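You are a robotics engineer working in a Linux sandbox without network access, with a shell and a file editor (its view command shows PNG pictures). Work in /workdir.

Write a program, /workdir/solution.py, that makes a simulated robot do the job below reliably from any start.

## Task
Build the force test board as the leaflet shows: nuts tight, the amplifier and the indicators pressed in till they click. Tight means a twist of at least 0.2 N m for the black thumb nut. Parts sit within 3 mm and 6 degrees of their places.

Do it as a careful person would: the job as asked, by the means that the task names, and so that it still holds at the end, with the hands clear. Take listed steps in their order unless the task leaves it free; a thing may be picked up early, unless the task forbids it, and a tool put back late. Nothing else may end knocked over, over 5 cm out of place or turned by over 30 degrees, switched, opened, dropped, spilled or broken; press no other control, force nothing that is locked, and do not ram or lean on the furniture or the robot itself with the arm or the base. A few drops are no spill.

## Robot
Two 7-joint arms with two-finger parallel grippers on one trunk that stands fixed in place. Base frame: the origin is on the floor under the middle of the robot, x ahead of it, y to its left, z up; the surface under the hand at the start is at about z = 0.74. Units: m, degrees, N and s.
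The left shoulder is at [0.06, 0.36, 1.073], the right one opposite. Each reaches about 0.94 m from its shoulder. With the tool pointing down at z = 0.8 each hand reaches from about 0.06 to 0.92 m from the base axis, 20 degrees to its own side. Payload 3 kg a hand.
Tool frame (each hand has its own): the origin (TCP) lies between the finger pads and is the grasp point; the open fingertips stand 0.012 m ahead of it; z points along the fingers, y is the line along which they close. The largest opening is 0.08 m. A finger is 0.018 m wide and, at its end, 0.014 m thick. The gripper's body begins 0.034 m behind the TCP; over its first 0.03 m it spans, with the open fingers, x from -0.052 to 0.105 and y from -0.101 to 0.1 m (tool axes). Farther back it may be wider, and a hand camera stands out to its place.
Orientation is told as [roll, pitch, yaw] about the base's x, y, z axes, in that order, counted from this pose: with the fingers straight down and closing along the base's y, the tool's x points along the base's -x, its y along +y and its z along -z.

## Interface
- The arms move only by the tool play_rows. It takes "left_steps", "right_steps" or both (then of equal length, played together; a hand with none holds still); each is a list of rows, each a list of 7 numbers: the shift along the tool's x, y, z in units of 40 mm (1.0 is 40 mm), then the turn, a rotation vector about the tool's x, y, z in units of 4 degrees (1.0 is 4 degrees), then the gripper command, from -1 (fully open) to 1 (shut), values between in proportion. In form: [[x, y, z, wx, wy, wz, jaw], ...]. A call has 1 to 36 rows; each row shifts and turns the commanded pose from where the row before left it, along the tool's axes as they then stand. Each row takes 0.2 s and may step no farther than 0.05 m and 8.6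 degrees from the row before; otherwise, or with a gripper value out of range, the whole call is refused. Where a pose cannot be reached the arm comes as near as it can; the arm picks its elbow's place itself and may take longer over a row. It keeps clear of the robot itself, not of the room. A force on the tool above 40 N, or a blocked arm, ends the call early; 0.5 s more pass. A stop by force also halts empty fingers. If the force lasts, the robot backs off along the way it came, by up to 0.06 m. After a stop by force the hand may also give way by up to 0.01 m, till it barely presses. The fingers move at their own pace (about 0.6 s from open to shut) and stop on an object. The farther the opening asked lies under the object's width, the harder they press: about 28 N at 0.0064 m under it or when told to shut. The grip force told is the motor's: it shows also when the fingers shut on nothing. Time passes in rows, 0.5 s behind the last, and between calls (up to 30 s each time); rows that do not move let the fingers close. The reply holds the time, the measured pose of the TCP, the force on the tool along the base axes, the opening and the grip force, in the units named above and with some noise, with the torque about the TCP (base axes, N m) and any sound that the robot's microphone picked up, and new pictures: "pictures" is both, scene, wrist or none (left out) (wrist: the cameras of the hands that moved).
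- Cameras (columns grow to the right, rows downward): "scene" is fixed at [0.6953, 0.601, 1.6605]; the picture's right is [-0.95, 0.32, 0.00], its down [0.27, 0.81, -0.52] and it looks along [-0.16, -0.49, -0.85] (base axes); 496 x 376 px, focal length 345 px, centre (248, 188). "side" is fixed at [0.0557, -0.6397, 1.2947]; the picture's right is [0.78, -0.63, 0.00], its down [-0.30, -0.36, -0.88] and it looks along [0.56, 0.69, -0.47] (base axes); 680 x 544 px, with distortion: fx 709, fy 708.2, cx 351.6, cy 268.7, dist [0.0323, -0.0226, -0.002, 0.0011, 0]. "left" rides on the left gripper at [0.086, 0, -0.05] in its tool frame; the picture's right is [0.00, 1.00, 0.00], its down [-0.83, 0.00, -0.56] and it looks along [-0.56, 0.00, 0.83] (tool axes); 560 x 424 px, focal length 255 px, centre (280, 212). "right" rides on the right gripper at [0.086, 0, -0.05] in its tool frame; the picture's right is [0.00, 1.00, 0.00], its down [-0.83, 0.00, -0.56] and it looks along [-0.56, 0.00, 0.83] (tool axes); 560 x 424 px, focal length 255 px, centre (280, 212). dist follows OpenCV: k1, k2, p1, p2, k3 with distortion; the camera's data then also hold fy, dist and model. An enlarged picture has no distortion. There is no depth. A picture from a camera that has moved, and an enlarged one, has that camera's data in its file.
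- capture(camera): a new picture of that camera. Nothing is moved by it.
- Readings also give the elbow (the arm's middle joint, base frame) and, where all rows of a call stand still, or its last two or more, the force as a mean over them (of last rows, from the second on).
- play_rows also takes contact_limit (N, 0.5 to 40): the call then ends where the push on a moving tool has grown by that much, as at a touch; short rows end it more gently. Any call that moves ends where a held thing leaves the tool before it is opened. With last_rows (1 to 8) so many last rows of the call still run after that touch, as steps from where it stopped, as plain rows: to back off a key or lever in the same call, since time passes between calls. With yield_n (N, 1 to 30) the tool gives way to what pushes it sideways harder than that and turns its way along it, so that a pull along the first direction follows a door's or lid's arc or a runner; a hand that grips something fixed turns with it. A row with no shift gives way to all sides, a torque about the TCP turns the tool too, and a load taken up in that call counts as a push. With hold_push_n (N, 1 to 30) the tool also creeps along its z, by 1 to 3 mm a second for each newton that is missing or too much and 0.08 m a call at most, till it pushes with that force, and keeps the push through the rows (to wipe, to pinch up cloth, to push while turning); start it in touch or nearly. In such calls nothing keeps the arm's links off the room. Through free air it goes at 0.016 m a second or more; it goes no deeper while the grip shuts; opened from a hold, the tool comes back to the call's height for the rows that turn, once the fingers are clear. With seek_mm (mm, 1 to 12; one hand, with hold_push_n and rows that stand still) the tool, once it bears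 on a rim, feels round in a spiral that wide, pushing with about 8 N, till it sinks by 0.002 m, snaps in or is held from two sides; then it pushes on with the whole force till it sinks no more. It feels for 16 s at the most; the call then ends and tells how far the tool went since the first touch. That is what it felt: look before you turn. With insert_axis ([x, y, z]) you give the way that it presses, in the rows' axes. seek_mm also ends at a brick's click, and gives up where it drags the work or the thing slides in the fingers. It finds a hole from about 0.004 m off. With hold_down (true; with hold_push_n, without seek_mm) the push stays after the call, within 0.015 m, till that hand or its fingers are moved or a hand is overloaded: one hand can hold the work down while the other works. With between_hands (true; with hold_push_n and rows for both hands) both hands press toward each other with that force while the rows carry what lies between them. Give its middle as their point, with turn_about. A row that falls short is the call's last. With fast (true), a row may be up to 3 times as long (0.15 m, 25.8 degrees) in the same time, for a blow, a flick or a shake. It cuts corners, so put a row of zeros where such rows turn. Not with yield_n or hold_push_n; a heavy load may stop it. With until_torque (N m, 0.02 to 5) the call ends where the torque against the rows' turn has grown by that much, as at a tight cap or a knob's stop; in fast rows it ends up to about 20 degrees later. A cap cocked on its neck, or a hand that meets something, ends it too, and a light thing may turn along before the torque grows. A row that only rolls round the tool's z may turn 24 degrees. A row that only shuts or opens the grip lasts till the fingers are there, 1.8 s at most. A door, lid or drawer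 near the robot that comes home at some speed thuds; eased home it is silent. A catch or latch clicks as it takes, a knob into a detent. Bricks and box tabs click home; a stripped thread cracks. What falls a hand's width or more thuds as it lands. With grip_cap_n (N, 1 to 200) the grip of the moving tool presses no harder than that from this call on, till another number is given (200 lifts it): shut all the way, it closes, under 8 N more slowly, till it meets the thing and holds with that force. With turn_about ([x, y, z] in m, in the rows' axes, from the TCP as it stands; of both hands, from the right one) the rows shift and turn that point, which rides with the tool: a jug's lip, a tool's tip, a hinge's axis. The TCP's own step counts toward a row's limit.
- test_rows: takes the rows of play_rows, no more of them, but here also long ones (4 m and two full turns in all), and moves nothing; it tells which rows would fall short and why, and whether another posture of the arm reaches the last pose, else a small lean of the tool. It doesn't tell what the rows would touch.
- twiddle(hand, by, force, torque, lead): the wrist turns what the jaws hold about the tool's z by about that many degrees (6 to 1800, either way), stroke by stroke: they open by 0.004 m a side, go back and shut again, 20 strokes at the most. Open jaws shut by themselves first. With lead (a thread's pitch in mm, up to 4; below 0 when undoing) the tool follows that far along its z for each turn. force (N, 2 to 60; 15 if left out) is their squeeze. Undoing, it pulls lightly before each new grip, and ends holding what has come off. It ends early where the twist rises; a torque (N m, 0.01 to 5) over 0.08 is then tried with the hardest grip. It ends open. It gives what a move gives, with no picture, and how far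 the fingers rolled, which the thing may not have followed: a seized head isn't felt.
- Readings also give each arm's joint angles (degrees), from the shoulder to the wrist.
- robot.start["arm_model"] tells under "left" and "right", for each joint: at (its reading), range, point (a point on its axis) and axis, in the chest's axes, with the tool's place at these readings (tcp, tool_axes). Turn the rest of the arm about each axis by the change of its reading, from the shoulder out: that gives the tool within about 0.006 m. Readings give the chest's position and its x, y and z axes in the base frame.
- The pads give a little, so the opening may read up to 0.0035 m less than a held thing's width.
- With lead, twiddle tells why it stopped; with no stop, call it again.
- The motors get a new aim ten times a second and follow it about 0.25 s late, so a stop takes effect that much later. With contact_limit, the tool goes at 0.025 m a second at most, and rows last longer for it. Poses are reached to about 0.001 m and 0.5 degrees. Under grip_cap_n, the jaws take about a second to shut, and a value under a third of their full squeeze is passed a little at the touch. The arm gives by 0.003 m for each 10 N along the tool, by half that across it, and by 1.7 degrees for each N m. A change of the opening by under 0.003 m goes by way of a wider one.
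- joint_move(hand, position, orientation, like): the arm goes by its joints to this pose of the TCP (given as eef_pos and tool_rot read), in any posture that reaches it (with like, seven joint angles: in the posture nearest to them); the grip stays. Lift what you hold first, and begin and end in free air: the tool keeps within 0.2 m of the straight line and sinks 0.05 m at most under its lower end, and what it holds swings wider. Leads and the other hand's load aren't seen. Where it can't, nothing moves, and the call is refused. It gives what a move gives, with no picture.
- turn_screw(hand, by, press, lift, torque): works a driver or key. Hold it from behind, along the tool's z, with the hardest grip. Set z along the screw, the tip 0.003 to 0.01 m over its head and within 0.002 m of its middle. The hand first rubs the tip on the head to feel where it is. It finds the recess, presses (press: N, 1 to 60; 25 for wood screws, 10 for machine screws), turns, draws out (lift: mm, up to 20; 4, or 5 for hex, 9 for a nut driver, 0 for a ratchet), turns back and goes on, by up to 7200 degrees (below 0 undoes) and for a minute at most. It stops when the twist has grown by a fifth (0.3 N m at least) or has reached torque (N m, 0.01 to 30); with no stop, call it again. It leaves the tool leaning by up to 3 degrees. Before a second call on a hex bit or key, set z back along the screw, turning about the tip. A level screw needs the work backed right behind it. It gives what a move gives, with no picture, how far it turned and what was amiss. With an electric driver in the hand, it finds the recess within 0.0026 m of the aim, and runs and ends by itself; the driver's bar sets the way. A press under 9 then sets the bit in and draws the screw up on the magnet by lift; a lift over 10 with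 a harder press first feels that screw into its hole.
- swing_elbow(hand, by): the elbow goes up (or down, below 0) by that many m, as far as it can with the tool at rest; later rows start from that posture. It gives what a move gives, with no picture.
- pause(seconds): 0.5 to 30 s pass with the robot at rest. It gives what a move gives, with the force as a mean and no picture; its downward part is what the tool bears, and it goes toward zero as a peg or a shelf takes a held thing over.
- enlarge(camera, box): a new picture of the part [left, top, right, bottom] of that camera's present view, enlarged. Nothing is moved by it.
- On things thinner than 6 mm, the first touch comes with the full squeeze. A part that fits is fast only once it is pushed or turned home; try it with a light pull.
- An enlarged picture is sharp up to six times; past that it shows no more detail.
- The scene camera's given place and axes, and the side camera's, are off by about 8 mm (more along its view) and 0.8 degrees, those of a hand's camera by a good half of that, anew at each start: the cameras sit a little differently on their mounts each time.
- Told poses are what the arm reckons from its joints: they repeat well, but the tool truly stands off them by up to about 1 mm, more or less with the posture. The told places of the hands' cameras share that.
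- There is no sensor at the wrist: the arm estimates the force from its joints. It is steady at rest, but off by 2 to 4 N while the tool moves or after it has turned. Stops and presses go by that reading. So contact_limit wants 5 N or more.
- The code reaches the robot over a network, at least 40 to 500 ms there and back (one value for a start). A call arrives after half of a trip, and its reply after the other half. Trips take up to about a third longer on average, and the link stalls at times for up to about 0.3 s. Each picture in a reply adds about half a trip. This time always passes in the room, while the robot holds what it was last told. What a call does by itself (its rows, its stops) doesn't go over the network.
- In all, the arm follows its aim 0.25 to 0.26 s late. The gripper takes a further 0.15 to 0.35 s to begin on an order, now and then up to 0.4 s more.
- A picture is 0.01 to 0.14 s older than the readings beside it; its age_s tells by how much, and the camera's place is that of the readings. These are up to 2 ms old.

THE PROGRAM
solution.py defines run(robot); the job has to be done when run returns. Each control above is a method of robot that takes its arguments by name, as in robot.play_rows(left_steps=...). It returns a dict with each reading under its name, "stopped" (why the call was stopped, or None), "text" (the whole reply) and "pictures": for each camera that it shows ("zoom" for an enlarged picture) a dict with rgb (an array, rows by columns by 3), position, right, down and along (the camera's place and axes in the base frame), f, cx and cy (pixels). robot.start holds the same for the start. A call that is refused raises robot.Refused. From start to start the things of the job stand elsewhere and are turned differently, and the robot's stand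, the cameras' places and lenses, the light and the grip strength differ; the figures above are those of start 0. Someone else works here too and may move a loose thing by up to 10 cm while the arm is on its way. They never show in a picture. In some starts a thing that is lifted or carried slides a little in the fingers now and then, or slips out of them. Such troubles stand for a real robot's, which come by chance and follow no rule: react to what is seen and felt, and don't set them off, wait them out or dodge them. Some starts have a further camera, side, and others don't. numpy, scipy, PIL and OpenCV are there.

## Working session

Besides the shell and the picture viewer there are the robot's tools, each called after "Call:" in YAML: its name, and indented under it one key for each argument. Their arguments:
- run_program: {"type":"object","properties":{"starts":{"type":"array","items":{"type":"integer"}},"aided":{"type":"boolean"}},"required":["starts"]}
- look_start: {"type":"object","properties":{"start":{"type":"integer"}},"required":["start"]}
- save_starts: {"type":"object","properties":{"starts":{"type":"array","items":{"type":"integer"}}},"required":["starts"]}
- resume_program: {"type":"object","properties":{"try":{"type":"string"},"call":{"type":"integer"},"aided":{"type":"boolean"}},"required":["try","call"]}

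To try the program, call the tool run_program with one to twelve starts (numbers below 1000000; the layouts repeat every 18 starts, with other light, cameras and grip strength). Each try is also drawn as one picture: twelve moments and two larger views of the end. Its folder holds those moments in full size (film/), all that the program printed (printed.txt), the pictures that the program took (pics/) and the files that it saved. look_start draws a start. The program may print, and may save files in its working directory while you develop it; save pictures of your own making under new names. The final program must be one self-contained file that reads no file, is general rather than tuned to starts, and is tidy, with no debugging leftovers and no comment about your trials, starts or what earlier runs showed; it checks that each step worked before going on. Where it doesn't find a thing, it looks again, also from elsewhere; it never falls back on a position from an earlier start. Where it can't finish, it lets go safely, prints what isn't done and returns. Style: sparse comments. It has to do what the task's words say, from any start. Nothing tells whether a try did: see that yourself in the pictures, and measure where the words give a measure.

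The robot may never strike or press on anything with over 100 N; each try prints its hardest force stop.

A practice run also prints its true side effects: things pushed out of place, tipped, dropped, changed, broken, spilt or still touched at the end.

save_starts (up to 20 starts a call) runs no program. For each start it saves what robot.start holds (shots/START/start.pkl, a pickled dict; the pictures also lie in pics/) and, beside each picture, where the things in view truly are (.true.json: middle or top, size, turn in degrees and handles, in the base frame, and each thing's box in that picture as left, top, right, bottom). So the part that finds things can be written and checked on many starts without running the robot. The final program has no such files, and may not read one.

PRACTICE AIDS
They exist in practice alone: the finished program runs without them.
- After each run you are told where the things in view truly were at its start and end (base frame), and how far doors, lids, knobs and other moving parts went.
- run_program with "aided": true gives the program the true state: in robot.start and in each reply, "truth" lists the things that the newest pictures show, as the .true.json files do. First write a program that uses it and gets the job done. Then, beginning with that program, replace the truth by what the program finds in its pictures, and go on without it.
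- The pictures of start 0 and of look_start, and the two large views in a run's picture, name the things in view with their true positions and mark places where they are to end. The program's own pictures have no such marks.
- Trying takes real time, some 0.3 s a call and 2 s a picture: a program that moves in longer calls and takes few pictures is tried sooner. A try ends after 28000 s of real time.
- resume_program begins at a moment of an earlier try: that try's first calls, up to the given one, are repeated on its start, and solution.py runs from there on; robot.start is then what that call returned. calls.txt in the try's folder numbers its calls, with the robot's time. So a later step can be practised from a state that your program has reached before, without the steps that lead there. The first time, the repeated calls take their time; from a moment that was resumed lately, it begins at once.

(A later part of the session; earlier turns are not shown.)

```bash
cd /workdir; cat src/f_plan.py dev/wrap.py dev/show.py dev/t_plan.py dev/data.py
```

```text
# ---------------------------------------------------------------- planning

FINGER_GAP = 9 * MM
Grasps = namedtuple("Grasps", "poses widths costs")
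Move = namedtuple("Move", "arm hold width source targets")


@lru_cache
def grasps(kind):
    """The tool's poses in the part's frame at which the pads get a fair hold, on its band or from end to end."""
    low, high = kind.band
    line = np.linspace(low - high, high - low, 40)[:, None] / 2 * UP
    slants = [37, 41, 45, 49, 53, 127, 131, 135, 139, 143]
    pitches = {wrap(sign * pitch) for pitch in (0, 10, 20, 30, 60, 75, 90, 105, 120, 150, 165, 180, *slants)
               for sign in (-1, 1) if pitch <= 90 or not kind.flips and kind is not PANEL}
    rows = []
    for (yaw, width), pitch in itertools.product(kind.widths.items(), sorted(pitches)):
        R = tool_axes(yaw, pitch)
        for x, z in itertools.product(range(-8, 9, 2) if abs(pitch) in slants else (-4, 0, 4), np.arange(3, 17, 1.5)):
            local = line @ R + vec(x, 0, z)
            bite = (high - low) * np.mean((np.abs(local[:, 0]) < 8) & (np.abs(local[:, 2] - 3.2) < 8))
            if bite > 3:
                cost = 0.4 * (min(high - low, 10) - min(bite, 10)) + 0.1 * abs(x) + 0.02 * abs(z - 6) + width / 50
                rows.append((Pose(((low + high) / 2 * UP - R @ vec(x, 0, z)) * MM, R), width * MM, cost))
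    if kind.round:
        reach = 8.5 if kind.shape is LAMP_SHAPE else kind.widths[0] / 2 + 5
        for x, z, roll in itertools.product((-4, 0, 4), np.arange(reach, 3, -1.5), (-90, 90)):
            R = turn(EX, roll)
            rows.append((Pose(-R @ vec(x, 0, z) * MM, R), np.ptp(kind.shape.points[:, 2]), 1.5 + 0.1 * abs(x) + 0.1 * z))
    poses, widths, costs = zip(*rows)
    return Grasps(Pose.stack(poses), np.array(widths), np.array(costs))


def alike(kind, poses):
    """All the poses in which such a part looks as in these."""
    both = Pose.stack(poses).take(np.s_[:, None]) @ kind.likenesses
    return Pose(both.p.reshape(-1, 3), both.R.reshape(-1, 3, 3))


def awkwardness(arms, terrain, poses, options):
    """For each arm, each of the part's poses and each grasp, what speaks against having the hand there."""
    tools = poses.take(np.s_[:, None]) @ options.poses
    costs = np.full((len(arms), *tools.p.shape[:2]), np.inf)
    for width in set(options.widths):
        chosen = (options.widths == width) & (tools.axis[..., 2] < -0.5) & (np.abs(tools.R[..., 2, 1]) < 0.55)
        strains = np.array([arm.strain(tools.take(chosen)) for arm in arms])
        reached = np.isfinite(strains).any(0)
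        chosen[chosen] = reached
        costs[:, chosen] = strains[:, reached] + terrain.crowding(tools.take(chosen), finger_points(width, width + FINGER_GAP))
    return costs + 2.5 * (1 + tools.axis[..., 2]) + 0.5 * tools.R[..., 2, 1] ** 2


def resting_places(kind, terrain, tray):
    """Poses in which a part can be laid down on the way: upright or on its side, on free ground that both arms reach."""
    poses = []
    for x, level, ys in ((-160, TABLE_LEVEL, range(-330, 331, 30)), (-62, TRAY_LEVEL, [*range(-350, -170, 30), *range(180, 360, 30)])):
        spots = [spot for spot in tray.map([vec(x, y, level) * MM for y in ys]) if terrain.above(spot, 35) > -MM]
        for spot in sorted(spots, key=lambda spot: abs(spot[1]))[:1]:
            for tilt, yaw in itertools.product((0, 90), range(0, 360, 30)):
                if yaw == 0 or tilt and not kind.flips and kind is not PANEL or not kind.round and not tilt:
                    poses.append(terrain.rest(kind.shape, Pose(spot, turn(UP, yaw) @ turn(EY, tilt))))
    return poses


def plan_move(arms, terrain, tray, part, goals):
    """The best way to bring the part to one of the goals, or else to a resting place from which it can get there."""
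    kind, options = part.kind, grasps(part.kind)
    sources = alike(kind, [part.pose])
    picks = awkwardness(arms, terrain, sources, options)
    picks += np.array([0.5 * arm.parked + 0.15 * arm.travel_time(sources.take(np.s_[:, None]) @ options.poses) for arm in arms])
    start = picks.min(1) + options.costs
    finish = awkwardness(arms, terrain, alike(kind, goals), options).min(1)
    total, targets = start + finish, goals
    if total.min() > 12:
        places = resting_places(kind, terrain, tray)
        drops = [[place, terrain.rest(kind.shape, place @ at(0, 0, 0, turn(EY, 10)))][:1 + (place.axis[2] < 0.5)] for place in places]
        ups = [awkwardness(arms, terrain, alike(kind, [place]), options).min(1) + options.costs + 4 for place in places]
        downs = [awkwardness(arms, terrain, alike(kind, poses), options).min(1) for poses in drops]
        onward = [(up + finish).min() for up in ups]
        onward = [min(direct, *((up + down).min() + rest for down, rest in zip(downs, onward))) for up, direct in zip(ups, onward)]
        for poses, down, rest in zip(drops, downs, onward):
            if (start + down).min() + rest < total.min():
                total, targets = start + down + rest, poses
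    if not np.isfinite(total.min()):
        raise Trouble(f"no room for the fingers round the {kind.name}")
    a, g = np.unravel_index(total.argmin(), total.shape)
    return Move(arms[a], options.poses.take(g), options.widths[g], sources.take(picks[a, :, g].argmin()), targets)


def plan_release(arm, terrain, kind, hold, width, targets, most):
    """The tool's best pose with the held part on a target, and the least lift (up to most) that the hand needs there."""
    parts = alike(kind, targets)
    tools, fingers = parts @ hold, finger_points(width, width + FINGER_GAP)
    costs, lifts = np.full(len(tools.p), np.inf), np.zeros(len(tools.p))
    for lift in np.arange(most, -1e-6, -MM):
        crowding = terrain.crowding(tools.shifted(lift * UP), fingers) + 2 * lift / most
        lifts[crowding < costs + 0.3] = lift
        costs = np.minimum(costs, crowding)
    costs += arm.strain(tools) + 0.3 * arm.travel_time(tools) + 2.5 * (1 + tools.axis[:, 2])
    best = np.argmin(costs)
    if not np.isfinite(costs[best]):
        raise Trouble(f"no room to let go of the {kind.name} as it is held")
    return parts.take(best), lifts[best], best // len(kind.likenesses.p)


def plan_way(arm, terrain, goal, points, hub):
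    """Corners of the shortest free way to the goal for the tool with these points; it may swerve toward the hub."""
    def corners(pose, z):
        raised = pose.at_height(max(z, pose.p[2]))
        return [[raised], [raised, raised.shifted(0.08 * unit((hub - pose.p) * vec(1, 1, 0)))]]

    low = min(arm.aim.p[2], goal.p[2])
    ways = [(z + 0.05 * len(out + back), out + back[::-1]) for z in np.arange(low, max(low, 1.1) + 0.01, 0.02)
            for out in corners(arm.aim, z) for back in corners(goal, z)]
    free = []
    for _, way in sorted(ways, key=lambda entry: entry[0]):
        poses = Pose.stack([pose for a, b in zip(way, way[1:]) for pose in arm.between(a, b, 0.015, 6)])
        close, wide = terrain.gaps(poses, np.vstack([points, BODY_POINTS]), 7, 18)
        ends = np.minimum(norm((poses.p - arm.aim.p)[:, :2]), norm((poses.p - goal.p)[:, :2])) < 0.04
        if (close > 10 * MM).all() and ((wide > 15 * MM) | ends).all():
            if np.isfinite(arm.strain(poses)).all():
                return way + [goal]
            free.append(way)
    if not free:
        raise Trouble("no free way for the hand")
    return free[0] + [goal]


def viewpoints(arm, terrain, points, distance, count, turned=False):
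    """Tool poses that show the points from several sides; turned ones also differ in how the hand is turned."""
    centre = points.mean(0)
    axes = np.array([tool_axes(yaw, pitch) for yaw in range(0, 360, 15) for pitch in range(-20, 41, 10)])
    spots = np.array(list(itertools.product(np.linspace(-0.7, 0.7, 7), (-0.5, -0.2, 0.08), [1])))
    rays = (unit(spots) @ CAMERA.R.T @ axes.swapaxes(1, 2)).reshape(-1, 3)
    R, off_axis = np.repeat(axes, len(spots), 0), np.tile(norm(np.abs(spots[:, :2]) - (0.3, 0.15)), len(axes))
    for away in (distance, 1.25 * distance, 1.5 * distance):
        tools = Pose(centre - away * rays - R @ CAMERA.p, R)
        local = (tools @ CAMERA).inverse().map(points)
        pixels = PICTURE_SIZE / 2 + arm.focal * local[..., :2] / local[..., 2:]
        sight = centre - np.linspace(0.035, away, 20)[:, None] * rays[:, None]
        cost = arm.strain(tools) + 2 * off_axis ** 2 + ((angle(rays, -UP) - 33) / 18) ** 2
        good = np.flatnonzero(np.isfinite(cost) & ((pixels > 15) & (pixels < (545, 282))).all((1, 2))
                              & (terrain.above(sight, 7).min(1) > 0) & (tools.p[:, 2] < 1.08))
        good = good[terrain.airy(tools.take(good), OPEN_FINGERS)]
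        if len(good) and angle(rays[good], rays[good].mean(0)).max() > 20:
            break
    if not len(good):
        raise Trouble("no place to look from")
    tools, rays, cost = tools.take(good), rays[good], cost[good]
    chosen = [np.argmin(cost + 0.4 * arm.travel_time(tools))]
    while len(chosen) < count:
        apart = np.min([angle(rays, rays[k]) for k in chosen], 0)
        twist = np.min([angle_apart(tools.R, tools.R[k]) + angle(tools.axis, tools.axis[k]) for k in chosen], 0)
        chosen.append(np.argmin(cost + 0.3 * np.maximum(40 - apart, 0) + (-0.05 if turned else 0.06) * np.minimum(twist, 110)))
    return [tools.take(k) for k in chosen]


# ================= DEBUG WRAPPER (development only)
import builtins, pickle, time, traceback, os, resource
_F=open('log.txt','w'); _N=[0]; _T=[0.0]; _D=[0]
def _f(x):
    if isinstance(x,Pose): 
        return '(%s t%.0f h%.0f y%.0f)'%(_f(x.p),angle(x.axis,UP),heading(x.axis),heading(x.R[:,0]))
    if isinstance(x,np.ndarray): return '['+' '.join('%.1f'%v for v in x.ravel()*1e3)+']'
    if isinstance(x,Part): return '%s %s s%.2f'%(x.kind.name,_f(x.pose),x.score)
    if isinstance(x,Kind): return x.name
    if isinstance(x,Arm): return x.side
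    if isinstance(x,(float,np.floating)): return '%.4g'%x
    return str(x)
def dbg(*a): builtins.print('%6.1f'%_T[0],' '*_D[0]+' '.join(_f(x) for x in a),file=_F,flush=True)
def print(*a):
    if not a[0].startswith('trying'): builtins.print(*a)
    dbg('PRINT',*a)
def _rel(J,q): return Pose(q.p-J.tray.p,q.R)
_read=Arm.read
def _read2(self,reply):
    _read(self,reply); _T[0]=reply['time']
    x=[l for l in reply.get('text','').split('\n') if l and not l.startswith(('left_','right_','chest','time','left j','right j','stops so far'))] if _T[0]>0 else []
    if x: dbg('   >',self.side[0],_f(self.pose.p),'F',np.round(self.force,1).tolist(),'Tz%.3f'%self.torque[2],'w%.1f'%(self.width*1e3),' | '.join(l.replace('the force on the tool changed by as much as was asked; the commanded pose now lies on the row\'s line, as far along as the tool got','TOUCH')[:200] for l in x))
Arm.read=_read2
_VIEWS=[]
def _pic(name):
    orig=getattr(Arm,name)
    def f(self,*a,**k):
        v=orig(self,*a,**k); _N[0]+=1; v.n=_N[0]; _VIEWS.append(dict(n=v.n,side=self.side,tcp=v.tool.p,mount=self.mount,t=_T[0],width=self.width)); return v
    setattr(Arm,name,f)
_pic('look'); _pic('zoom')
_FITS=[]; _fit=fit
def fit(shape,views,poses,*a,**k):
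    r=_fit(shape,views,poses,*a,**k); _FITS.append((r[0],[getattr(v,'n',0) for v in views],poses[0])); return r
_REC=[]
def _save(J):
    pickle.dump(dict(views=_VIEWS,rec=_REC),open('D.pkl','wb'))
def _keep(tag,kind,i,**k):
    r,ns,first=_FITS[i]; _REC.append(dict(tag=tag,kind=getattr(kind,'name',kind),views=ns,pose=tuple(r.pose),score=r.score,first=tuple(first),t=_T[0],**k))
    return 'pic%s s%.2f d%s %.1fdeg'%(ns,r.score,_f(r.pose.p-first.p),angle_apart(r.pose.R,first.R))
def _wrap(name,before=None,after=None,obj=None):
    obj=obj or Job; orig=getattr(obj,name)
    def f(self,*a,**k):
        if before: before(self,*a,**k)
        n=len(_FITS); r=err=None
        try: r=orig(self,*a,**k); return r
        except Exception as e: err=e; raise
        finally:
            try:
                if after: after(self,n,r,err,*a,**k)
            except Exception: dbg('WRAPERR',traceback.format_exc()[-300:])
    setattr(obj,name,f)
_wrap('true_camera',after=lambda J,n,r,e,arm,p:dbg('cal',arm,arm.mount[:3],np.round(np.degrees(arm.mount[3:]),2).tolist(),r,e))
def _after_survey(J,n,r,e):
    if e: return
    dbg('tray',J.tray,'leaflet',_rel(J,J.leaflet),'cpu',time.process_time())
    pickle.dump(dict(tray=tuple(J.tray),leaflet=tuple(J.leaflet),room=(J.room.corner,np.uint16(J.room.height*1e4)[::1]),loose=[(p.kind.name,tuple(p.pose),p.score) for p in J.loose]),open('W.pkl','wb'))
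_wrap('survey',after=_after_survey)
_wrap('take_stock',after=lambda J,n,r,e,v:dbg('stock',[x.n for x in v],'; '.join('%s %d,%d t%.0f %.2f'%(p.kind.name.split()[-1][:3]+p.kind.name[0],*((p.pose.p-J.tray.p)[:2]*1e3),angle(p.pose.axis,UP),p.score) for p in J.loose)))
_rec=recognise; _LAST=[]
def recognise(kind,views,*a):
    r=_rec(kind,views,*a); _LAST.append((r,[v.n for v in views])); return r
def _after_inspect(J,n,r,e,p):
    dbg('INSPECT',p._replace(pose=_rel(J,p.pose)),'->',*[q._replace(pose=_rel(J,q.pose)) for q,_ in _LAST],_LAST and _LAST[0][1],e or '')
    for q,ns in _LAST: _REC.append(dict(tag='inspect',kind=q.kind.name,views=ns,pose=tuple(q.pose),score=q.score,first=tuple(p.pose),t=_T[0]))
_wrap('inspect',before=lambda J,p:_LAST.clear(),after=_after_inspect)
def _before_pick(J,m,kind,T):
    tool=m.source@m.hold; dbg(' plan',m.arm,'w%.0f'%(m.width*1e3),'pitch%.0f'%np.degrees(np.arctan2(m.hold.R[2,0],-m.hold.R[2,2])),'at',m.hold.inverse().p,'tilt%.0f yaw%.0f'%(angle(tool.axis,-UP),lean_and_yaw(tool.R)[1]),'to',_rel(J,m.targets[0]),'strain %.1f crowd %.1f'%(m.arm.strain(tool),T.crowding(Pose.stack([tool]),finger_points(m.width,m.width+FINGER_GAP))[0]))
_wrap('pick',before=_before_pick,after=lambda J,n,r,e,m,kind,T:dbg(' pick',_keep('pre',kind,n) if len(_FITS)>n else '','w%.1f'%(m.arm.width*1e3),e or ''))
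def _after_hand(J,n,r,e,arm,kind,hold,v):
    dbg(' hand',_keep('hand',kind,n),'| other s%.2f'%_FITS[n+1][0].score,e or ('moved',(r.inverse().p-hold.inverse().p),'%.1fdeg'%angle_apart(r.R,hold.R)).__repr__() if e else 'moved %s %.1fdeg'%(_f(r.inverse().p-hold.inverse().p),angle_apart(r.R,hold.R))); _keep('hand2',kind,n+1)
_wrap('in_hand',after=_after_hand)
_wrap('sight_board',after=lambda J,n,r,e,*a:dbg(' board',_keep('board','BASE' if J.free_seats(PANEL) else 'panel',n),_rel(J,J.board).p,'%.2f'%heading(J.board.R[:,0])))
def _after_line(J,n,r,e,m,*a):
    if r: dbg(' lined',r[1].p,'tilt%.0f yaw%.0f'%(angle(r[1].axis,-UP),lean_and_yaw(r[1].R)[1]),'lift %.1f'%(r[2]*1e3),'i',r[3])
    else: dbg(' lined',e)
_wrap('line_up',after=_after_line)
_wrap('let_go',before=lambda J,arm:dbg(' let go',arm.pose.p,'w%.1f'%(arm.width*1e3),'click',arm.clicked))
_wrap('gauge',after=lambda J,n,r,e,arm,kind,k:dbg(' gauge',kind,k,_keep('gauge',kind,-1),'h',r and '%.1f'%(r*1e3)))
_wrap('press',before=lambda J,*a:dbg(' press'))
_wrap('is_tight',after=lambda J,n,r,e,arm:dbg(' tight?',r))
_wrap('go',after=lambda J,n,r,e,arm,goal,*a,**k:e and dbg(' go FAILED',arm,e,goal,'at',arm.pose,'strain',float(arm.strain(goal)),[round(float(x),2) for x in arm.posture(goal) if np.ndim(x)==0],arm.reply[arm.side+'_joint angles']))
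_wrap('advance',after=lambda J,n,r,e,kinds:(_save(J),_FITS.clear()))
_wrap('make_fast',after=lambda J,n,r,e,arm,kind,k:dbg('DONE' if not e else 'NOT FAST',kind,k,e or ''))
_run=run
def run(robot):
    try: _run(robot)
    except Exception: dbg('CRASH',traceback.format_exc()); builtins.print(traceback.format_exc()[-600:])
    _save(None); dbg('END cpu',time.process_time(),'MB',resource.getrusage(resource.RUSAGE_SELF).ru_maxrss//1024)
"""show.py RUN tag[:kind] ... | picN ...  -> tmp/m.png with the recorded fits drawn"""
import sys; sys.path.insert(0,'/workdir/dev')
from data import *
S=lib(); from S import *
SH={k.name:k.shape for k in (*SMALL_KINDS,PANEL)}; SH['BASE']=BASE_SHAPE
KD={k.name:k for k in (*SMALL_KINDS,PANEL)}
class Run:
    def __init__(s,name):
        s.dir=glob.glob(f'/workdir/runs/{name}' if '_' in str(name) else f'/workdir/runs/*_start{name}'); s.dir=sorted(s.dir)[-1]
        D=pickle.load(open(s.dir+'/D.pkl','rb')); s.views={v['n']:v for v in D['views']}; s.rec=D['rec']
        s.files=[f for f in sorted(glob.glob(s.dir+'/pics/*.png'),key=lambda f:int(os.path.basename(f).split('_')[0])) if '/000_' not in f]; s.start=int(s.dir.split('start')[1])
    def view(s,n):
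        v=s.views[n]; V=View(loadpic(s.files[n-1]),v['tcp'],v['mount']); V.n=n; return V
if __name__=='__main__':
    ims=[]
    for a in sys.argv[1:]:
        if a[0]=='r': R=Run(a[1:]); continue
        if a[0]=='c': cols=int(a[1:]); continue
        raw=a[-1]=='!'; a=a.rstrip('!')
        for n in ([int(a)] if a.isdigit() else [r['views'][0] for r in R.rec if r['tag']==a.split(':')[0] and a.split(':')[-1] in r['kind']+r['tag']]):
            v=R.view(n); im=np.uint8(255*(v.rgb[:,:,::-1]/255.)**0.8).copy(); txt='%d/%d'%(R.start,n)
            if not raw:
                rs=[r for r in R.rec if n in r['views']]
                for grp in (('inspect',),('pre',),('hand','hand2'),('board',),('gauge',)):
                    g=[r for r in rs if r['tag'] in grp]
                    if g: r=max(g,key=lambda r:r['score']); draw(S,v,SH[r['kind']],Pose(*r['pose']),im); txt+=' %s %.2f'%(r['tag'][:2],r['score'])
            im=cv2.resize(im,(496,376),interpolation=cv2.INTER_AREA); cv2.putText(im,txt,(4,16),0,.55,(0,255,255),2); ims.append(im)
    cols=globals().get('cols',3)
    while len(ims)%cols and len(ims)>cols: ims.append(ims[0]*0)
    cv2.imwrite('/workdir/tmp/m.png',np.vstack([np.hstack(ims[i:i+cols]) for i in range(0,len(ims),cols)]))
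import sys,time,types; sys.path.insert(0,'/workdir/dev')
from data import *
S=lib(); np.set_printoptions(precision=1,suppress=True,linewidth=200)
from S import *
def world(s):
    f=[f for f in sorted(glob.glob('/workdir/runs/*/W.pkl')) if int(f.split('start')[1].split('/')[0])%18==s][-1]
    W=pickle.load(open(f,'rb')); tray=Pose(*W['tray']); room=Terrain(W['room'][0],np.float32(W['room'][1])/1e4).plus([tray.map(x) for x in BASE_SOLIDS])
    rb=types.SimpleNamespace(start=pickle.load(open(f'/workdir/shots/{s}/start.pkl','rb'))); arms=[Arm(rb,'left'),Arm(rb,'right')]
    B=trueB(s); B[2]=.7605; parts=[]
    for o in true(s):
        K=[k for k in (*SMALL_KINDS,PANEL) if k.name in o['name']]
        if not K: continue
        K=K[0]; c=np.array(o['centre'])-B+tray.p; t=o['tilt']
        Rs=[rotation(w*np.radians(t))@turn(UP,o['yaw']+90) for w in spokes(72)]
        if K is AMPLIFIER and t==90: Rs=[turn(UP,o['yaw']+90)@turn(EY,90)]
        L=[Pose(*p) for n,p,sc in W['loose'] if n==K.name and norm(p[0]-c)<.008]
        def bad(R):
            e=abs(room.above(Pose(c,R).map(K.shape.points)).min())/MM
            if L: a=angle(R[:,2],L[0].axis); e+=0.05*(min(a,180-a) if K.flips else a)
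            return e
        parts.append(Part(K,squared(K,Pose(c,min(Rs,key=bad))),1))
    return arms,tray,room,parts,Pose(*W['leaflet'])
def desc(m,T):
    tool=m.source@m.hold
    return '%s w%.0f p%.0f tilt%.0f c%.1f'%(m.arm.side[0],m.width*1e3,np.degrees(np.arctan2(m.hold.R[2,0],-m.hold.R[2,2])),angle(tool.axis,-UP),T.crowding(Pose.stack([tool]),finger_points(m.width,m.width+FINGER_GAP))[0])
if __name__=='__main__':
  for s in map(int,sys.argv[1:]):
    arms,tray,room,parts,leaf=world(s); built=[]
    for K in (AMPLIFIER,DAMPER,CELL,SPACER,PANEL,NUT,GREEN_LAMP,RED_LAMP):
        seats=[tray@q for q in K.seats]
        for p in sorted([p for p in parts if p.kind is K],key=lambda p:p.pose.axis[2]):
            parts=[q for q in parts if q is not p]; t=time.time(); out=[]; first=p; d=p.pose.p-tray.p
            if angle(p.pose.axis,UP)>15 or d[1]<-.395 or d[0]>.2 or K is AMPLIFIER:
                T=room.plus([q.pose.map(q.kind.shape.points) for q in parts]+built); goals=[q.shifted(UP*K.entry) for q in seats]
                for leg in range(4):
                    try: m=plan_move(arms,T,tray,p,goals)
                    except Trouble as e: out.append('FAIL'); break
                    out.append(desc(m,T))
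                    if m.targets is goals: break
                    p=Part(K,squared(K,m.targets[0]),1); out.append('-> %s t%.0f'%(np.int32((p.pose.p-tray.p)*1e3)[:2],angle(p.pose.axis,UP)))
                if len(out)>1 or 'FAIL' in out or angle(first.pose.axis,UP)>40 or angle((m.source@m.hold).axis,-UP)>28 or float(out[0].split('c')[-1])>2.5:
                    print(s,K.name.split()[-1][:4],np.int32(d*1e3),'t%.0f h%.0f'%(angle(first.pose.axis,UP),heading(first.pose.axis)),'%.0fs'%(time.time()-t),*out,sep=' | ',flush=True)
            built.append(seats.pop().map(K.shape.points))
import sys,glob,json,pickle,os; sys.path.insert(0,'/workdir/src'); sys.path.insert(0,'/workdir/tmp')
import numpy as np, cv2
from mont import mont
def loadpic(path):
    path=path.replace('.png','')
    j=json.load(open(path+'.json')); j['rgb']=cv2.imread(path+'.png')[:,:,::-1].copy(); return j
def loadrun(r):
    D=pickle.load(open(r+'/D.pkl','rb')); fs=[f for f in sorted(glob.glob(r+'/pics/*.png')) if '/000_' not in f]
    assert len(fs)==len(D),(len(fs),len(D))
    for d,f in zip(D,fs): d['pic']=loadpic(f); d['file']=f; d.setdefault('side','')
    return D
def lib():
    import types
    m=types.ModuleType('S'); src=''.join(open(f).read() for f in sorted(glob.glob('/workdir/src/[a-z]_*.py')))
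    open('/workdir/tmp/S.py','w').write(src); import importlib; return importlib.import_module('S')
def true(s): return json.load(open(f'/workdir/shots/{s%18}/pics/000_scene.true.json'))['things']
def trueB(s): return np.array([o for o in true(s) if o['name']=='force board base'][0]['centre'])
def draw(S,view,shape,pose,im=None,edges=False):
    if im is None:
        im=view.rgb[:,:,::-1].copy()
        if edges:
            im=np.uint8(255*(im/255.)**0.6)
            for (x,y),s in zip(view.edges.pixels,view.edges.strength): im[int(round(y))%im.shape[0],int(round(x))%im.shape[1]]=(255*s,255*s,0)
    m=S.matches(shape,view,pose.p[None],pose.R[None]); px=view.project(pose.map(shape.points[m.piece]))
    for p,g in zip(px,m.gap): cv2.circle(im,tuple(np.int32(p*16)),30,(0,255,0) if g<0.0005 else (0,0,255),-1,cv2.LINE_AA,4)
    return im

def mounts(r):
    out={}
    for side,l in zip(('left','right'),[l for l in open(r+'/log.txt') if l.startswith('CAL')]): out[side]=np.array(json.loads(l[4:l.index(']')+1]))
    return out
R10=sorted(glob.glob('/workdir/runs/010_start*'))

def mk(S,d,m=np.zeros(6)): return S.View(d['pic'],d['pose'][0],m)
```

```bash
cd /workdir; cat src/g_job.py
```

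```text
# ---------------------------------------------------------------- the job

STEPS = (AMPLIFIER,), (DAMPER,), (CELL,), (SPACER,), (PANEL,), (NUT,), (GREEN_LAMP, RED_LAMP)
SNAPPING = AMPLIFIER, GREEN_LAMP, RED_LAMP
PANEL_TOP = 0.77
NUT_LEAD, NUT_TORQUE = 1.25, 0.3
PANEL_CORNERS = slab(0, 0, 28, 120, 4)


class Job:
    def __init__(self, robot):
        self.robot = robot
        self.faults = Trouble, robot.Refused
        self.arms = [Arm(robot, "left"), Arm(robot, "right")]
        self.loose, self.misses, self.fitted, self.rounds = [], [], [], 0

    # -- what is known

    def free_seats(self, kind):
        return [k for k in range(len(kind.seats)) if (kind, k) not in self.fitted]

    def built(self):
        return ([self.board.map(solid) for solid in BASE_SOLIDS]
                + [(self.board @ kind.seats[k]).map(kind.shape.points) for kind, k in self.fitted])

    def ground(self):
        return self.bare.plus(self.built())

    def terrain(self):
        likely = [part for kind in (*SMALL_KINDS, PANEL) for rank, part in enumerate(self.candidates([kind]))
                  if part.score > 0.5 or rank < len(self.free_seats(kind))]
        return self.room.plus(self.built() + [part.pose.map(part.kind.shape.points) for part in likely])

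    def trust(self, part):
        return part.score - 0.2 * sum(kind is part.kind and norm(place - part.pose.p) < 15 * MM for kind, place in self.misses)

    def candidates(self, kinds):
        return sorted((part for part in self.loose if part.kind in kinds and self.trust(part) > 0.25), key=self.trust, reverse=True)

    def forget(self, part):
        self.loose = [other for other in self.loose if other is not part]

    def is_built_in(self, part):
        reach = 0.6 * min(part.kind.radius, 0.02)
        return any(norm(part.pose.p - self.board.map(kind.seats[k].p)) < reach for kind, k in self.fitted)

    def seat_under(self, part):
        """The free seat that the part already stands on, if any."""
        for k in self.free_seats(part.kind):
            off = (self.board @ part.kind.seats[k]).inverse() @ part.pose
            if norm(off.p[:2]) < 3 * MM and off.p[2] < part.kind.touch and angle_apart(off.R, part.kind.likenesses.R).min() < 20:
                return k
        return None

    # -- getting about

    def go(self, arm, goal, terrain, load=np.zeros((0, 3))):
        """Takes the tool to the goal through free air; load holds the points of what it carries."""
        points = np.vstack([finger_points(*sorted((arm.width, arm.width if arm.holding else 0.04 * (1 - arm.jaw)))), load])
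        way = plan_way(arm, terrain, goal, points, self.tray.p - 0.05 * EX)
        arm.parked = False
        if not arm.move(*way):
            raise Trouble("the hand was stopped on its way")
        if norm(arm.pose.p - goal.p) > 4 * MM or angle_apart(arm.pose.R, goal.R) > 3:
            arm.balks.append(goal)
            raise Trouble("the hand didn't get there")

    def park(self, arm, terrain):
        if not arm.parked:
            arm.set_opening(0.08 if arm.pose.p[2] > 0.95 else arm.width)
            self.go(arm, arm.rest, terrain)
            arm.parked = True

    def travel(self, arm, goal, terrain, **options):
        self.park(self.arms[arm is self.arms[0]], terrain)
        self.go(arm, goal, terrain, **options)

    def arm_for(self, place):
        return max(self.arms, key=lambda arm: arm.sign * place[1] - 0.1 * arm.parked)

    def views_of(self, arm, points, distance, count, margin=None, turned=False):
        """Pictures of the points from several sides; enlarged ones if a margin is given."""
        terrain, views = self.terrain(), []
        poses = viewpoints(arm, terrain, points, distance, count, turned)
        while poses:
            pose = poses.pop(int(np.argmin(arm.travel_time(Pose.stack(poses)))))
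            if margin is None:
                self.open_wide(arm, terrain)
            try:
                self.travel(arm, pose, terrain)
            except Trouble:
                continue
            views.append(arm.look() if margin is None else arm.zoom(points, margin))
        if not views:
            raise Trouble("no place to look from")
        return views

    def open_wide(self, arm, terrain):
        if arm.jaw > -1:
            lift = max(0.0, 20 * MM - terrain.above(arm.aim.map(OPEN_FINGERS), 7).min())
            arm.move(arm.aim.shifted(min(lift, 0.08) * UP))
            arm.grip(0.08)

    # -- looking round

    def locate_panel(self):
        start = self.robot.start
        for arm in self.arms:
            panel = find_panel(View(start["pictures"][arm.side], arm.pose.p, arm.mount), PANEL_TOP)
            if panel:
                return panel
        for x, y, arm in itertools.product((0.55, 0.45, 0.65), (0.25, 0.05), self.arms):
            other = self.arms[arm is self.arms[0]]
            other.move(other.rest)
            arm.move(Pose(vec(x, arm.sign * y, 1.05), TOOL_DOWN))
            panel = find_panel(arm.look(), PANEL_TOP)
            if panel:
                return panel
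        raise Trouble("the panel isn't in sight")

    def lay_out(self, tray, *solids):
        self.tray = self.board = tray
        self.bare = Terrain.table(tray).plus(tray.map(solid) for solid in TRAY_SOLIDS)
        self.room = self.bare.plus([tray.map(solid) for solid in FENCE_SOLIDS] + list(solids))

    def true_camera(self, arm, panel):
        for distance in (0.27, 0.3, 0.25):
            views = self.views_of(arm, panel.map(PANEL_CORNERS), distance, 5, 12 * MM, turned=True)
            try:
                arm.mount, panel = calibrate(views, panel, arm.look())
                return panel
            except Trouble:
                panel = find_panel(arm.look(), panel.p[2] + 4 * MM) or panel
        raise Trouble(f"the {arm.side} camera can't be trued")

    def sweep(self, arm, forward=0.0):
        """Wide pictures of this arm's half of the table."""
        terrain, views = self.terrain(), []
        self.open_wide(arm, terrain)
        for x, y in ((0.02, 0.09), (0.02, 0.28), (0.02, 0.47), (-0.13, 0.47), (-0.13, 0.28), (-0.13, 0.09)):
            pose = Pose(self.tray.p + vec(x + forward, arm.sign * y, 0.29), TOOL_DOWN)
            line = [pose.shifted(t * (arm.shoulder + 0.45 * EX - pose.p) * vec(1, 1, 0)) for t in np.linspace(0, 1, 30)]
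            try:
                self.travel(arm, next((pose for pose in line if arm.strain(pose) < 0.7), pose), terrain)
            except Trouble:
                continue
            views.append(arm.look())
        return views

    def survey(self):
        panel = self.locate_panel()
        tray = Pose(panel.p - PANEL_REST.p, np.eye(3))
        self.lay_out(tray, *(tray.map(slab(0, y, 450, 100, 230)) for y in (-520, 520)),
                     *(solid for y in (-100, 100) for solid in leaflet_solids(tray @ at(195, y, TABLE_LEVEL))))
        views = []
        for arm in self.arms:
            panel = self.true_camera(arm, panel)
            views += self.sweep(arm)
        near = [view for view in views if abs(view.tool.p[1] - tray.p[1]) < 0.35]
        base = fit(BASE_SHAPE, near, [tray.at_height(panel.p[2] - PANEL_REST.p[2]).shifted(way * r * MM) for way in spokes(8) for r in (1, 6)],
                   stiffness((20, 20, 0.3), (0.02, 0.02, 3)), fine=0.8)[0]
        if base.score < 0.4:
            raise Trouble("the board's base isn't beside the panel")
        self.leaflet = find_leaflet(near, base.pose)
        self.lay_out(base.pose, *leaflet_solids(self.leaflet), *tall_things(views, base.pose))
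        self.loose = [Part(PANEL, panel, 1.0)]
        self.take_stock(views)

    def take_stock(self, views):
        panels = [part.pose.map(PANEL_SHAPE.points) for part in self.loose if part.kind is PANEL]
        found = find_parts(views, self.ground().plus(panels), self.leaflet)
        self.loose = distinct(self.loose + [part for part in found if not self.is_built_in(part)])
        if self.free_seats(PANEL) and not panels:
            poses = (find_panel(view, self.tray.p[2] + top * MM) for view in views for top in (10, 40, -10))
            self.loose += [Part(PANEL, pose, 1.0) for pose in itertools.islice(filter(None, poses), 1)]

    def look_round(self, place):
        ring = vec(*place[:2], self.tray.p[2]) + 0.09 * spokes(8)
        self.take_stock(self.views_of(self.arm_for(place), ring, 0.28, 3))

    def look_everywhere(self):
        self.rounds += 1
        forward = (0.0, -0.07, 0.05)[self.rounds % 3]
        self.take_stock([view for arm in sorted(self.arms, key=lambda arm: arm.parked) for view in self.sweep(arm, forward)])

    def inspect(self, part):
        """What lies there and how, from close by."""
        arm, ground = self.arm_for(part.pose.p), self.ground()
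        if part.kind is PANEL:
            kinds, sight = [PANEL], (part.pose.map(PANEL_CORNERS), 0.26, 2, 10 * MM)
        else:
            kinds = [kind for kind in SMALL_KINDS if kind.tint == part.kind.tint]
            sight = part.pose.p[None], 0.19, 2 + (self.trust(part) < 0.5), part.kind.radius + 12 * MM
        views = self.views_of(arm, *sight)
        found = max((recognise(kind, views, part.pose, ground) for kind in kinds), key=lambda part: part.score)
        self.forget(part)
        if found.score < 0.5 or self.is_built_in(found):
            self.misses.append((part.kind, part.pose.p))
            raise Trouble(f"the {part.kind.name} isn't where it was seen")
        self.loose = [other for other in self.loose if len(distinct([other, found])) > 1] + [found]
        return found

    def sight_board(self, arm, views, *in_the_way):
        shape, seat = (BASE_SHAPE, at(0, 0, 0)) if self.free_seats(PANEL) else (PANEL_SHAPE, PANEL.seats[0])
        tries = [(self.board @ seat).shifted(2 * MM * way) for way in (0 * UP, *spokes(6))]
        covers = (AMPLIFIER,) if self.free_seats(PANEL) else (NUT, GREEN_LAMP, RED_LAMP)
        covers = [(self.board @ kind.seats[k]).map(kind.shape.points) for kind, k in self.fitted if kind in covers]
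        for view in views:
            fingers = np.split(view.tool.map(finger_points(arm.width, arm.width)), 2)
            view.hidden = outline(view, *covers, *fingers, *in_the_way, grow=3)
        best = fit(shape, views, tries, stiffness((2, 2, 0.5), (0.05, 0.05, 0.3)), reach=2.5)[0]
        for view in views:
            view.hidden[:] = False
        if best.score > 0.45:
            self.board = best.pose @ seat.inverse()

    # -- picking and placing

    def pick(self, move, kind, terrain):
        """Takes the part; gives where it lay."""
        arm, source = move.arm, move.source
        way = square_to(UP, (source @ move.hold).R[:, 1])
        arm.set_opening(move.width + FINGER_GAP)
        self.travel(arm, (source @ move.hold).shifted(0.04 * way), terrain)
        view = arm.zoom(source.p, min(kind.radius, 0.06) + 8 * MM)
        seen = fit(kind.shape, [view], [source.shifted(3 * MM * v) for v in (0 * UP, *spokes(6))],
                   stiffness((5, 5, 0.2), (0.3, 0.3, 0.01 if kind.round and abs(source.R[2, 2]) > 0.9 else 2)), reach=3)[0]
        if seen.score < 0.4 or norm(seen.pose.p - source.p) > 4 * MM:
            raise Trouble(f"the {kind.name} has moved")
        grasp = seen.pose @ move.hold
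        arm.move(grasp.shifted(0.04 * way))
        if not arm.move(grasp, contact_limit=8):
            short = (arm.pose.p - grasp.p) @ way
            arm.move(arm.aim.shifted((1.5 * MM if short < 2.5 * MM else 0.04) * way))
            if short >= 2.5 * MM:
                arm.balks.append(grasp)
                raise Trouble(f"the fingers met something by the {kind.name}")
        arm.grip(0)
        if abs(arm.width + MM - move.width) > 3 * MM:
            arm.grip(max(move.width, arm.width) + FINGER_GAP)
            arm.move(grasp.shifted(0.04 * way))
            raise Trouble(f"the fingers didn't get the {kind.name}")
        arm.move(grasp.shifted(0.04 * way), step=0.012)
        return seen.pose

    def in_hand(self, arm, kind, hold, view):
        """The tool's pose in the held part's frame, as the picture shows it."""
        expected = view.tool @ hold.inverse()
        best = fit(kind.shape, [view], [expected], stiffness((1.5, 0.5, 1.5), (1, 4, 1), view.tool.R), reach=2)[0]
        slips = [view.tool @ at(x, 0, z) @ hold.inverse() for x in range(-12, 13, 4) for z in range(-8, 17, 4)]
        slips = [Pose(pose.p, turn(view.tool.R[:, 1], pitch) @ pose.R) for pose in slips for pitch in range(-36, 37, 12)]
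        other = fit(kind.shape, [view], slips, stiffness((4, 0.5, 4), (1, 10, 1), view.tool.R), reach=3)[0]
        best = other if other.score > best.score + 0.06 else best
        if best.score < 0.3:
            raise Trouble(f"the {kind.name} doesn't show in the hand")
        return best.pose.inverse() @ view.tool

    def line_up(self, move, kind, terrain, targets, most, over, seats):
        """Holds the part at that height over a target, by what the camera shows of both."""
        arm, hold = move.arm, move.hold
        for _ in range(4):
            target, lift, index = plan_release(arm, terrain, kind, hold, move.width, targets, most)
            load = hold.inverse().map(kind.shape.points[::3])
            self.travel(arm, (target @ hold).shifted(over * UP), terrain, load=load)
            if not arm.holding:
                raise Trouble(f"the {kind.name} has slipped out")
            view = arm.zoom([target.p + over * UP, target.p + 0.3 * kind.touch * UP], min(kind.radius, 0.05) + 22 * MM)
            hold = self.in_hand(arm, kind, hold, view)
            if seats and kind is not PANEL:
                self.sight_board(arm, [view], (view.tool @ hold.inverse()).map(kind.shape.points))
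                targets = [self.board @ kind.seats[k] for k in seats]
            target, lift, index = plan_release(arm, terrain, kind, hold, move.width, targets, most)
            tool = (target @ hold).shifted(over * UP)
            if norm(tool.p - arm.pose.p) < 6 * MM and angle_apart(tool.R, arm.pose.R) < 6:
                return move._replace(hold=hold), target @ hold, lift, index
        raise Trouble(f"the {kind.name} won't line up")

    def let_go(self, arm):
        arm.grip(arm.width + FINGER_GAP)
        arm.move(arm.aim.shifted(0.035 * UP), step=0.015)

    def lay_down(self, move, kind, terrain, targets):
        arm = move.arm
        move, tool, lift, index = self.line_up(move, kind, terrain, targets, 6 * MM, 0.035, None)
        arm.move(tool.shifted(0.035 * UP))
        arm.move(tool.shifted(lift * UP), contact_limit=6)
        self.let_go(arm)
        self.loose.append(Part(kind, squared(kind, targets[index]), 0.9))

    def insert(self, move, kind, terrain):
        """Puts the held part on a free seat, and gives that seat."""
        arm, seats = move.arm, self.free_seats(kind)
        over = kind.touch + 0.02
        for _ in range(3):
            targets = [self.board @ kind.seats[k] for k in seats]
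            move, tool, lift, index = self.line_up(move, kind, terrain, targets, kind.entry + 2 * MM, over, seats)
            arm.clicked = False
            arm.move(tool.shifted(over * UP))
            arm.move(tool.shifted((kind.touch + 4 * MM) * UP), contact_limit=8)
            free = arm.move(tool.shifted(lift * UP), step=2 * MM, contact_limit=6)
            above = arm.pose.p[2] - tool.p[2]
            if not free and arm.holding and not arm.clicked and (kind in SNAPPING or above > kind.entry + 4 * MM):
                arm.push(12 if kind in SNAPPING else 8, 2, seek_mm=4)
                above = arm.pose.p[2] - tool.p[2]
            if arm.clicked or not arm.holding or above < max(lift + MM, (kind.entry + kind.touch) / 2):
                self.let_go(arm)
                return seats[index]
            arm.move(arm.aim.at_height(tool.p[2] + over), step=0.01)
        raise Trouble(f"the {kind.name} won't go on")

    # -- making a part fast

    def stand_over(self, arm, kind, seat, terrain, opening, avoid=None):
        """Brings the hand upright over the seat, turned so that it can work there with that opening."""
        top = seat.p + (kind.shape.points[:, 2].max() + FINGERTIP + 2 * MM) * UP
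        tools = Pose.stack([Pose(top, tool_axes(yaw)) for yaw in range(0, 360, 15)])
        costs = arm.strain(tools) + 0.3 * arm.travel_time(tools)
        costs += np.minimum(terrain.crowding(tools.shifted(kind.entry * UP), finger_points(opening, opening)), 20)
        if avoid is not None:
            costs += 5 * (angle_apart(tools.R, avoid) < 50)
        self.travel(arm, tools.take(np.argmin(costs)).at_height(seat.p[2] + kind.touch + 0.035), terrain)

    def gauge(self, arm, kind, k):
        """How high over its seat the part sits; None if it doesn't show there."""
        seat = self.board @ kind.seats[k]
        view = arm.zoom([seat.p, seat.p + kind.touch * UP], min(kind.radius, 0.05) + 20 * MM)
        if kind is not PANEL:
            self.sight_board(arm, [view], seat.map(kind.shape.points))
            seat = self.board @ kind.seats[k]
        tries = [seat.shifted(height * UP) for height in np.arange(0, kind.touch + 2 * MM, 1.5 * MM)]
        best = fit(kind.shape, [view], tries, stiffness((0.7, 0.7, 2), (1, 1, 0.3)), reach=2)[0]
        tinted = kind.tint is None or tint_share(kind, [view], best.pose) > LEAST_TINT[kind.tint]
        return best.pose.p[2] - seat.p[2] if best.score > 0.4 and tinted else None

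    def press(self, arm, kind, seat, opening):
        """Pushes the part home with the fingertips."""
        start = arm.aim
        home = Pose(seat.p + (kind.shape.points[:, 2].max() + FINGERTIP) * UP, start.R)
        if kind.seats[0].p[1]:
            home = home.at_height(max(home.p[2], self.board.p[2] + 0.032)) if kind not in SNAPPING else home
        arm.grip(opening)
        arm.move(home.shifted(-MM * UP), step=3 * MM, contact_limit=7)
        for force in (12, 20, 28) if kind in SNAPPING else ():
            if not arm.clicked:
                arm.push(force)
        arm.move(start, step=0.015)

    def is_tight(self, arm):
        """Tries the nut between the open fingers with a slow turn."""
        arm.grip(0)
        start, before = arm.aim, arm.torque
        arm.play([start @ at(0, 0, 0, turn(UP, step)) for step in np.arange(1, 25) * 0.8], until_torque=NUT_TORQUE - 0.05)
        tight = bool(arm.reply["stopped"]) and (arm.torque - before)[2] > 0.2
        arm.grip(NUT.widths[0] * MM + FINGER_GAP)
        return tight

    def screw(self, arm, seat, height):
        """Turns the nut on for a while; True once it is tight."""
        start = arm.aim
        arm.grip(NUT.widths[0] * MM + FINGER_GAP)
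        grasp = Pose(seat.p + (max(height, 0) + 7.5 * MM) * UP, start.R)
        arm.move(Pose(vec(*grasp.p[:2], start.p[2]), start.R))
        arm.move(grasp, contact_limit=8)
        tight = height < MM and self.is_tight(arm)
        if not tight:
            arm.twiddle(by=1800, lead=NUT_LEAD, torque=NUT_TORQUE)
        arm.move(arm.aim.at_height(start.p[2]), step=0.015)
        return tight

    def make_fast(self, arm, kind, k):
        """Sees that the part is on its seat and pressed or screwed home."""
        terrain, avoid, blind = self.terrain(), None, 0
        opening = {NUT: NUT.widths[0] * MM + FINGER_GAP}.get(kind, 12 * MM if kind.flips else 0.0)
        for attempt in range(14 if kind is NUT else 4):
            self.stand_over(arm, kind, self.board @ kind.seats[k], terrain, opening, avoid)
            height = self.gauge(arm, kind, k)
            seat, avoid = self.board @ kind.seats[k], None
            if height is None:
                blind, avoid = blind + 1, arm.aim.R
                if blind > 1:
                    break
            elif kind is NUT:
                if self.screw(arm, seat, height):
                    return
            elif height < 2 * MM and (kind not in SNAPPING or arm.clicked or attempt > 1):
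                return
            else:
                self.press(arm, kind, seat, opening)
        raise Trouble(f"the {kind.name} isn't home")

    # -- the steps

    def next_part(self, kinds):
        wanted = [kind for kind in kinds if self.free_seats(kind)]
        for _ in range(2):
            parts = self.candidates(wanted) or self.candidates([kind for kind in SMALL_KINDS if kind.tint == wanted[0].tint
                                                                and len(self.candidates([kind])) > len(self.free_seats(kind))])
            if parts:
                return max(parts, key=lambda part: min(self.trust(part), 0.55) + 0.01 * part.score + 0.3 * (self.seat_under(part) is not None)
                           + 0.05 * (part.kind.shape is LAMP_SHAPE and part.pose.axis[2] < 0.7))
            self.look_everywhere()
        raise Trouble(f"no {wanted[0].name} is in sight")

    def advance(self, kinds):
        """Fits one part, or brings it a stage nearer to that."""
        self.focus = None
        part = self.next_part(kinds)
        self.focus = part.pose.p
        part = self.inspect(part)
        kind = part.kind
        if kind not in kinds or not self.free_seats(kind):
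            return
        self.forget(part)
        arm, seat = self.arm_for(part.pose.p), self.seat_under(part)
        if seat is None:
            terrain = self.terrain()
            goals = [(self.board @ kind.seats[k]).shifted(kind.entry * UP) for k in self.free_seats(kind)]
            move = plan_move(self.arms, terrain, self.tray, part, goals)
            arm = move.arm
            if kind is PANEL:
                self.sight_board(arm, self.views_of(arm, self.board.map(slab(0, 0, 40, 125, 30)), 0.26, 2, 10 * MM))
            source = self.pick(move, kind, terrain)
            try:
                if move.targets is not goals:
                    return self.lay_down(move, kind, terrain, move.targets)
                seat = self.insert(move, kind, terrain)
            except self.faults:
                self.focus = arm.pose.p
                if arm.holding:
                    self.lay_down(move, kind, terrain, [source])
                    self.focus = None
                raise
        self.focus = self.board.map(kind.seats[seat].p)
        self.make_fast(arm, kind, seat)
        self.fitted.append((kind, seat))
        self.loose = [other for other in self.loose if not self.is_built_in(other)]

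    def empty_hands(self):
        """Sets down, right below, whatever a hand still holds."""
        for arm in self.arms:
            if arm.holding:
                drop = self.terrain().above(arm.aim.map(np.vstack([finger_points(arm.width, arm.width), BODY_POINTS])), 2).min()
                arm.move(arm.aim.shifted((3 * MM - drop) * UP), contact_limit=6)
                self.focus = arm.pose.p
                self.let_go(arm)

    def complete(self, kinds):
        for _ in range(8 + 6 * sum(len(kind.seats) for kind in kinds)):
            try:
                self.advance(kinds)
            except self.faults as trouble:
                print("trying again:", trouble)
                with suppress(*self.faults):
                    self.empty_hands()
                    if self.focus is not None:
                        self.look_round(self.focus)
            if not any(self.free_seats(kind) for kind in kinds):
                return
        raise Trouble(f"gave up on the {kinds[-1].name}")

    def withdraw(self):
        self.empty_hands()
        for arm in self.arms:
            with suppress(*self.faults):
                self.park(arm, self.terrain())


def run(robot):
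    job = Job(robot)
    try:
        job.survey()
        for kinds in STEPS:
            job.complete(kinds)
        print("The board is built.")
    except job.faults as trouble:
        missing = [kind.name for kinds in STEPS for kind in kinds for _ in job.free_seats(kind)]
        print(f"Stopped: {trouble}. Not done: {', '.join(missing)}.")
    if hasattr(job, "room"):
        job.withdraw()
```

```bash
cd /workdir; ls runs | tail -12; ls runs/013_start57 | head -20; grep -n "thumb nut\|twiddle\|tight\|rolled\|twist" runs/013_start57/log.txt | cut -c1-330 | head -60
```

```text
010_start47
010_start52
011_start54
012_start54
013_start55
013_start56
013_start57
013_start58
013_start59
013_start60
013_start61
013_start62
D.pkl
W.pkl
calls.txt
film
film.png
log.txt
pics
printed.txt
solution.py
19: 156.5 INSPECT rubber damper ([-98.1 298.1 -11.3] t20 h-179 y1) s0.80 -> rubber damper ([-98.2 297.4 -10.6] t19 h-179 y1) s0.80 thumb nut ([-104.0 292.4 -11.1] t35 h59 y-121) s0.32 [31, 32] 
29: 194.2 INSPECT rubber damper ([144.0 335.1 -5.7] t0 h8 y-172) s0.78 -> rubber damper ([144.1 334.6 -5.7] t0 h170 y-3) s0.88 thumb nut ([135.3 342.9 0.9] t90 h139 y138) s0.25 [36, 37] 
96: 498.8 INSPECT thumb nut ([140.3 -323.6 -3.4] t0 h-70 y-166) s0.51 -> rubber damper ([138.7 -322.7 -2.4] t18 h-47 y133) s0.28 thumb nut ([140.1 -323.7 -3.4] t0 h-136 y29) s0.78 [83, 84] 
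105: 525.5  gauge thumb nut 0 pic[87] s0.61 d[0.4 -0.1 6.9] 0.2deg h 6.9
106: 597.0    > r [640.4 -40.1 823.4] F [0.3, -1.1, 2.3] Tz0.200 w41.5 fingers rolled: 1000.0 | strokes: 7
108: 602.0  gauge thumb nut 0 pic[88] s0.71 d[-0.2 0.1 4.0] 0.0deg h 4.0
109: 671.5    > r [640.3 -40.5 820.9] F [0.8, -2.3, 0.9] Tz-0.060 w41.7 fingers rolled: 950.0 | strokes: 6
111: 676.2  gauge thumb nut 0 pic[89] s0.69 d[-0.2 0.1 1.0] 0.3deg h 1.0
112: 719.2    > r [639.9 -41.4 820.4] F [0.2, 0.9, -1.6] Tz0.020 w41.8 fingers rolled: 245.0 | strokes: 4 | stopped: the twist at the wrist rose to the torque asked for
114: 722.5  gauge thumb nut 0 pic[90] s0.67 d[-0.1 0.1 -0.2] 0.2deg h -0.2
116: 735.2  tight? False
117: 791.3    > r [640.2 -41.4 820.7] F [1.1, -1.8, 0.7] Tz0.110 w41.0 fingers rolled: 602.0 | strokes: 6 | stopped: the twist at the wrist rose to the torque asked for
119: 794.5  gauge thumb nut 0 pic[91] s0.61 d[-0.0 -0.2 -0.6] 0.2deg h -0.6
121: 805.4  tight? False
122: 866.2    > r [640.8 -40.9 823.1] F [0.0, -1.3, -0.3] Tz0.210 w41.3 fingers rolled: 800.0 | strokes: 5
124: 870.9  gauge thumb nut 0 pic[92] s0.67 d[-0.2 0.0 0.0] 0.2deg h 0.0
126: 881.7  tight? False
127: 954.4    > r [639.9 -41.9 823.9] F [-0.8, -0.9, -0.7] Tz0.030 w41.3 fingers rolled: 950.0 | strokes: 6
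129: 959.1  gauge thumb nut 0 pic[93] s0.69 d[-0.0 -0.1 -0.2] 0.2deg h -0.2
131: 974.4  tight? False
132:1046.8    > r [639.5 -41.5 822.7] F [0.1, 0.3, 1.3] Tz-0.210 w41.3 fingers rolled: 940.0 | strokes: 6
134:1051.5  gauge thumb nut 0 pic[94] s0.70 d[-0.1 0.1 -0.0] 0.2deg h -0.0
136:1061.9  tight? False
137:1133.3    > r [639.7 -43.5 822.1] F [0.6, -1.2, 0.0] Tz0.070 w41.5 fingers rolled: 950.0 | strokes: 6
139:1138.0  gauge thumb nut 0 pic[95] s0.71 d[0.1 -0.0 -0.3] 0.2deg h -0.3
141:1149.0  tight? False
142:1220.8    > r [639.4 -43.0 822.7] F [-0.6, 0.0, 0.6] Tz-0.010 w41.3 fingers rolled: 950.0 | strokes: 6
144:1225.5  gauge thumb nut 0 pic[96] s0.71 d[-0.0 0.1 -0.1] 0.3deg h -0.1
146:1236.5  tight? True
147:1238.6 DONE thumb nut 0 
148:1246.1 INSPECT thumb nut ([169.8 -386.5 -6.6] t0 h-34 y161) s0.40 -> rubber damper ([169.0 -393.5 -3.5] t31 h-35 y145) s0.14 thumb nut ([168.6 -386.9 -3.4] t0 h-2 y178) s0.82 [97, 98, 99] 
158:1276.9  gauge thumb nut 1 pic[102] s0.63 d[-0.2 0.1 6.4] 0.3deg h 6.4
159:1347.7    > r [641.0 148.4 824.0] F [0.9, -0.6, 1.4] Tz0.430 w41.5 fingers rolled: 980.0 | strokes: 6
161:1351.7  gauge thumb nut 1 pic[103] s0.66 d[-0.2 -0.4 2.7] 0.2deg h 2.7
162:1421.5    > r [640.7 148.3 819.2] F [-0.2, -1.3, 0.7] Tz0.040 w41.8 fingers rolled: 940.0 | strokes: 6
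164:1426.0  gauge thumb nut 1 pic[104] s0.60 d[-0.3 -0.2 0.0] 0.1deg h 0.0
166:1440.3  tight? True
167:1442.3 DONE thumb nut 1 
```

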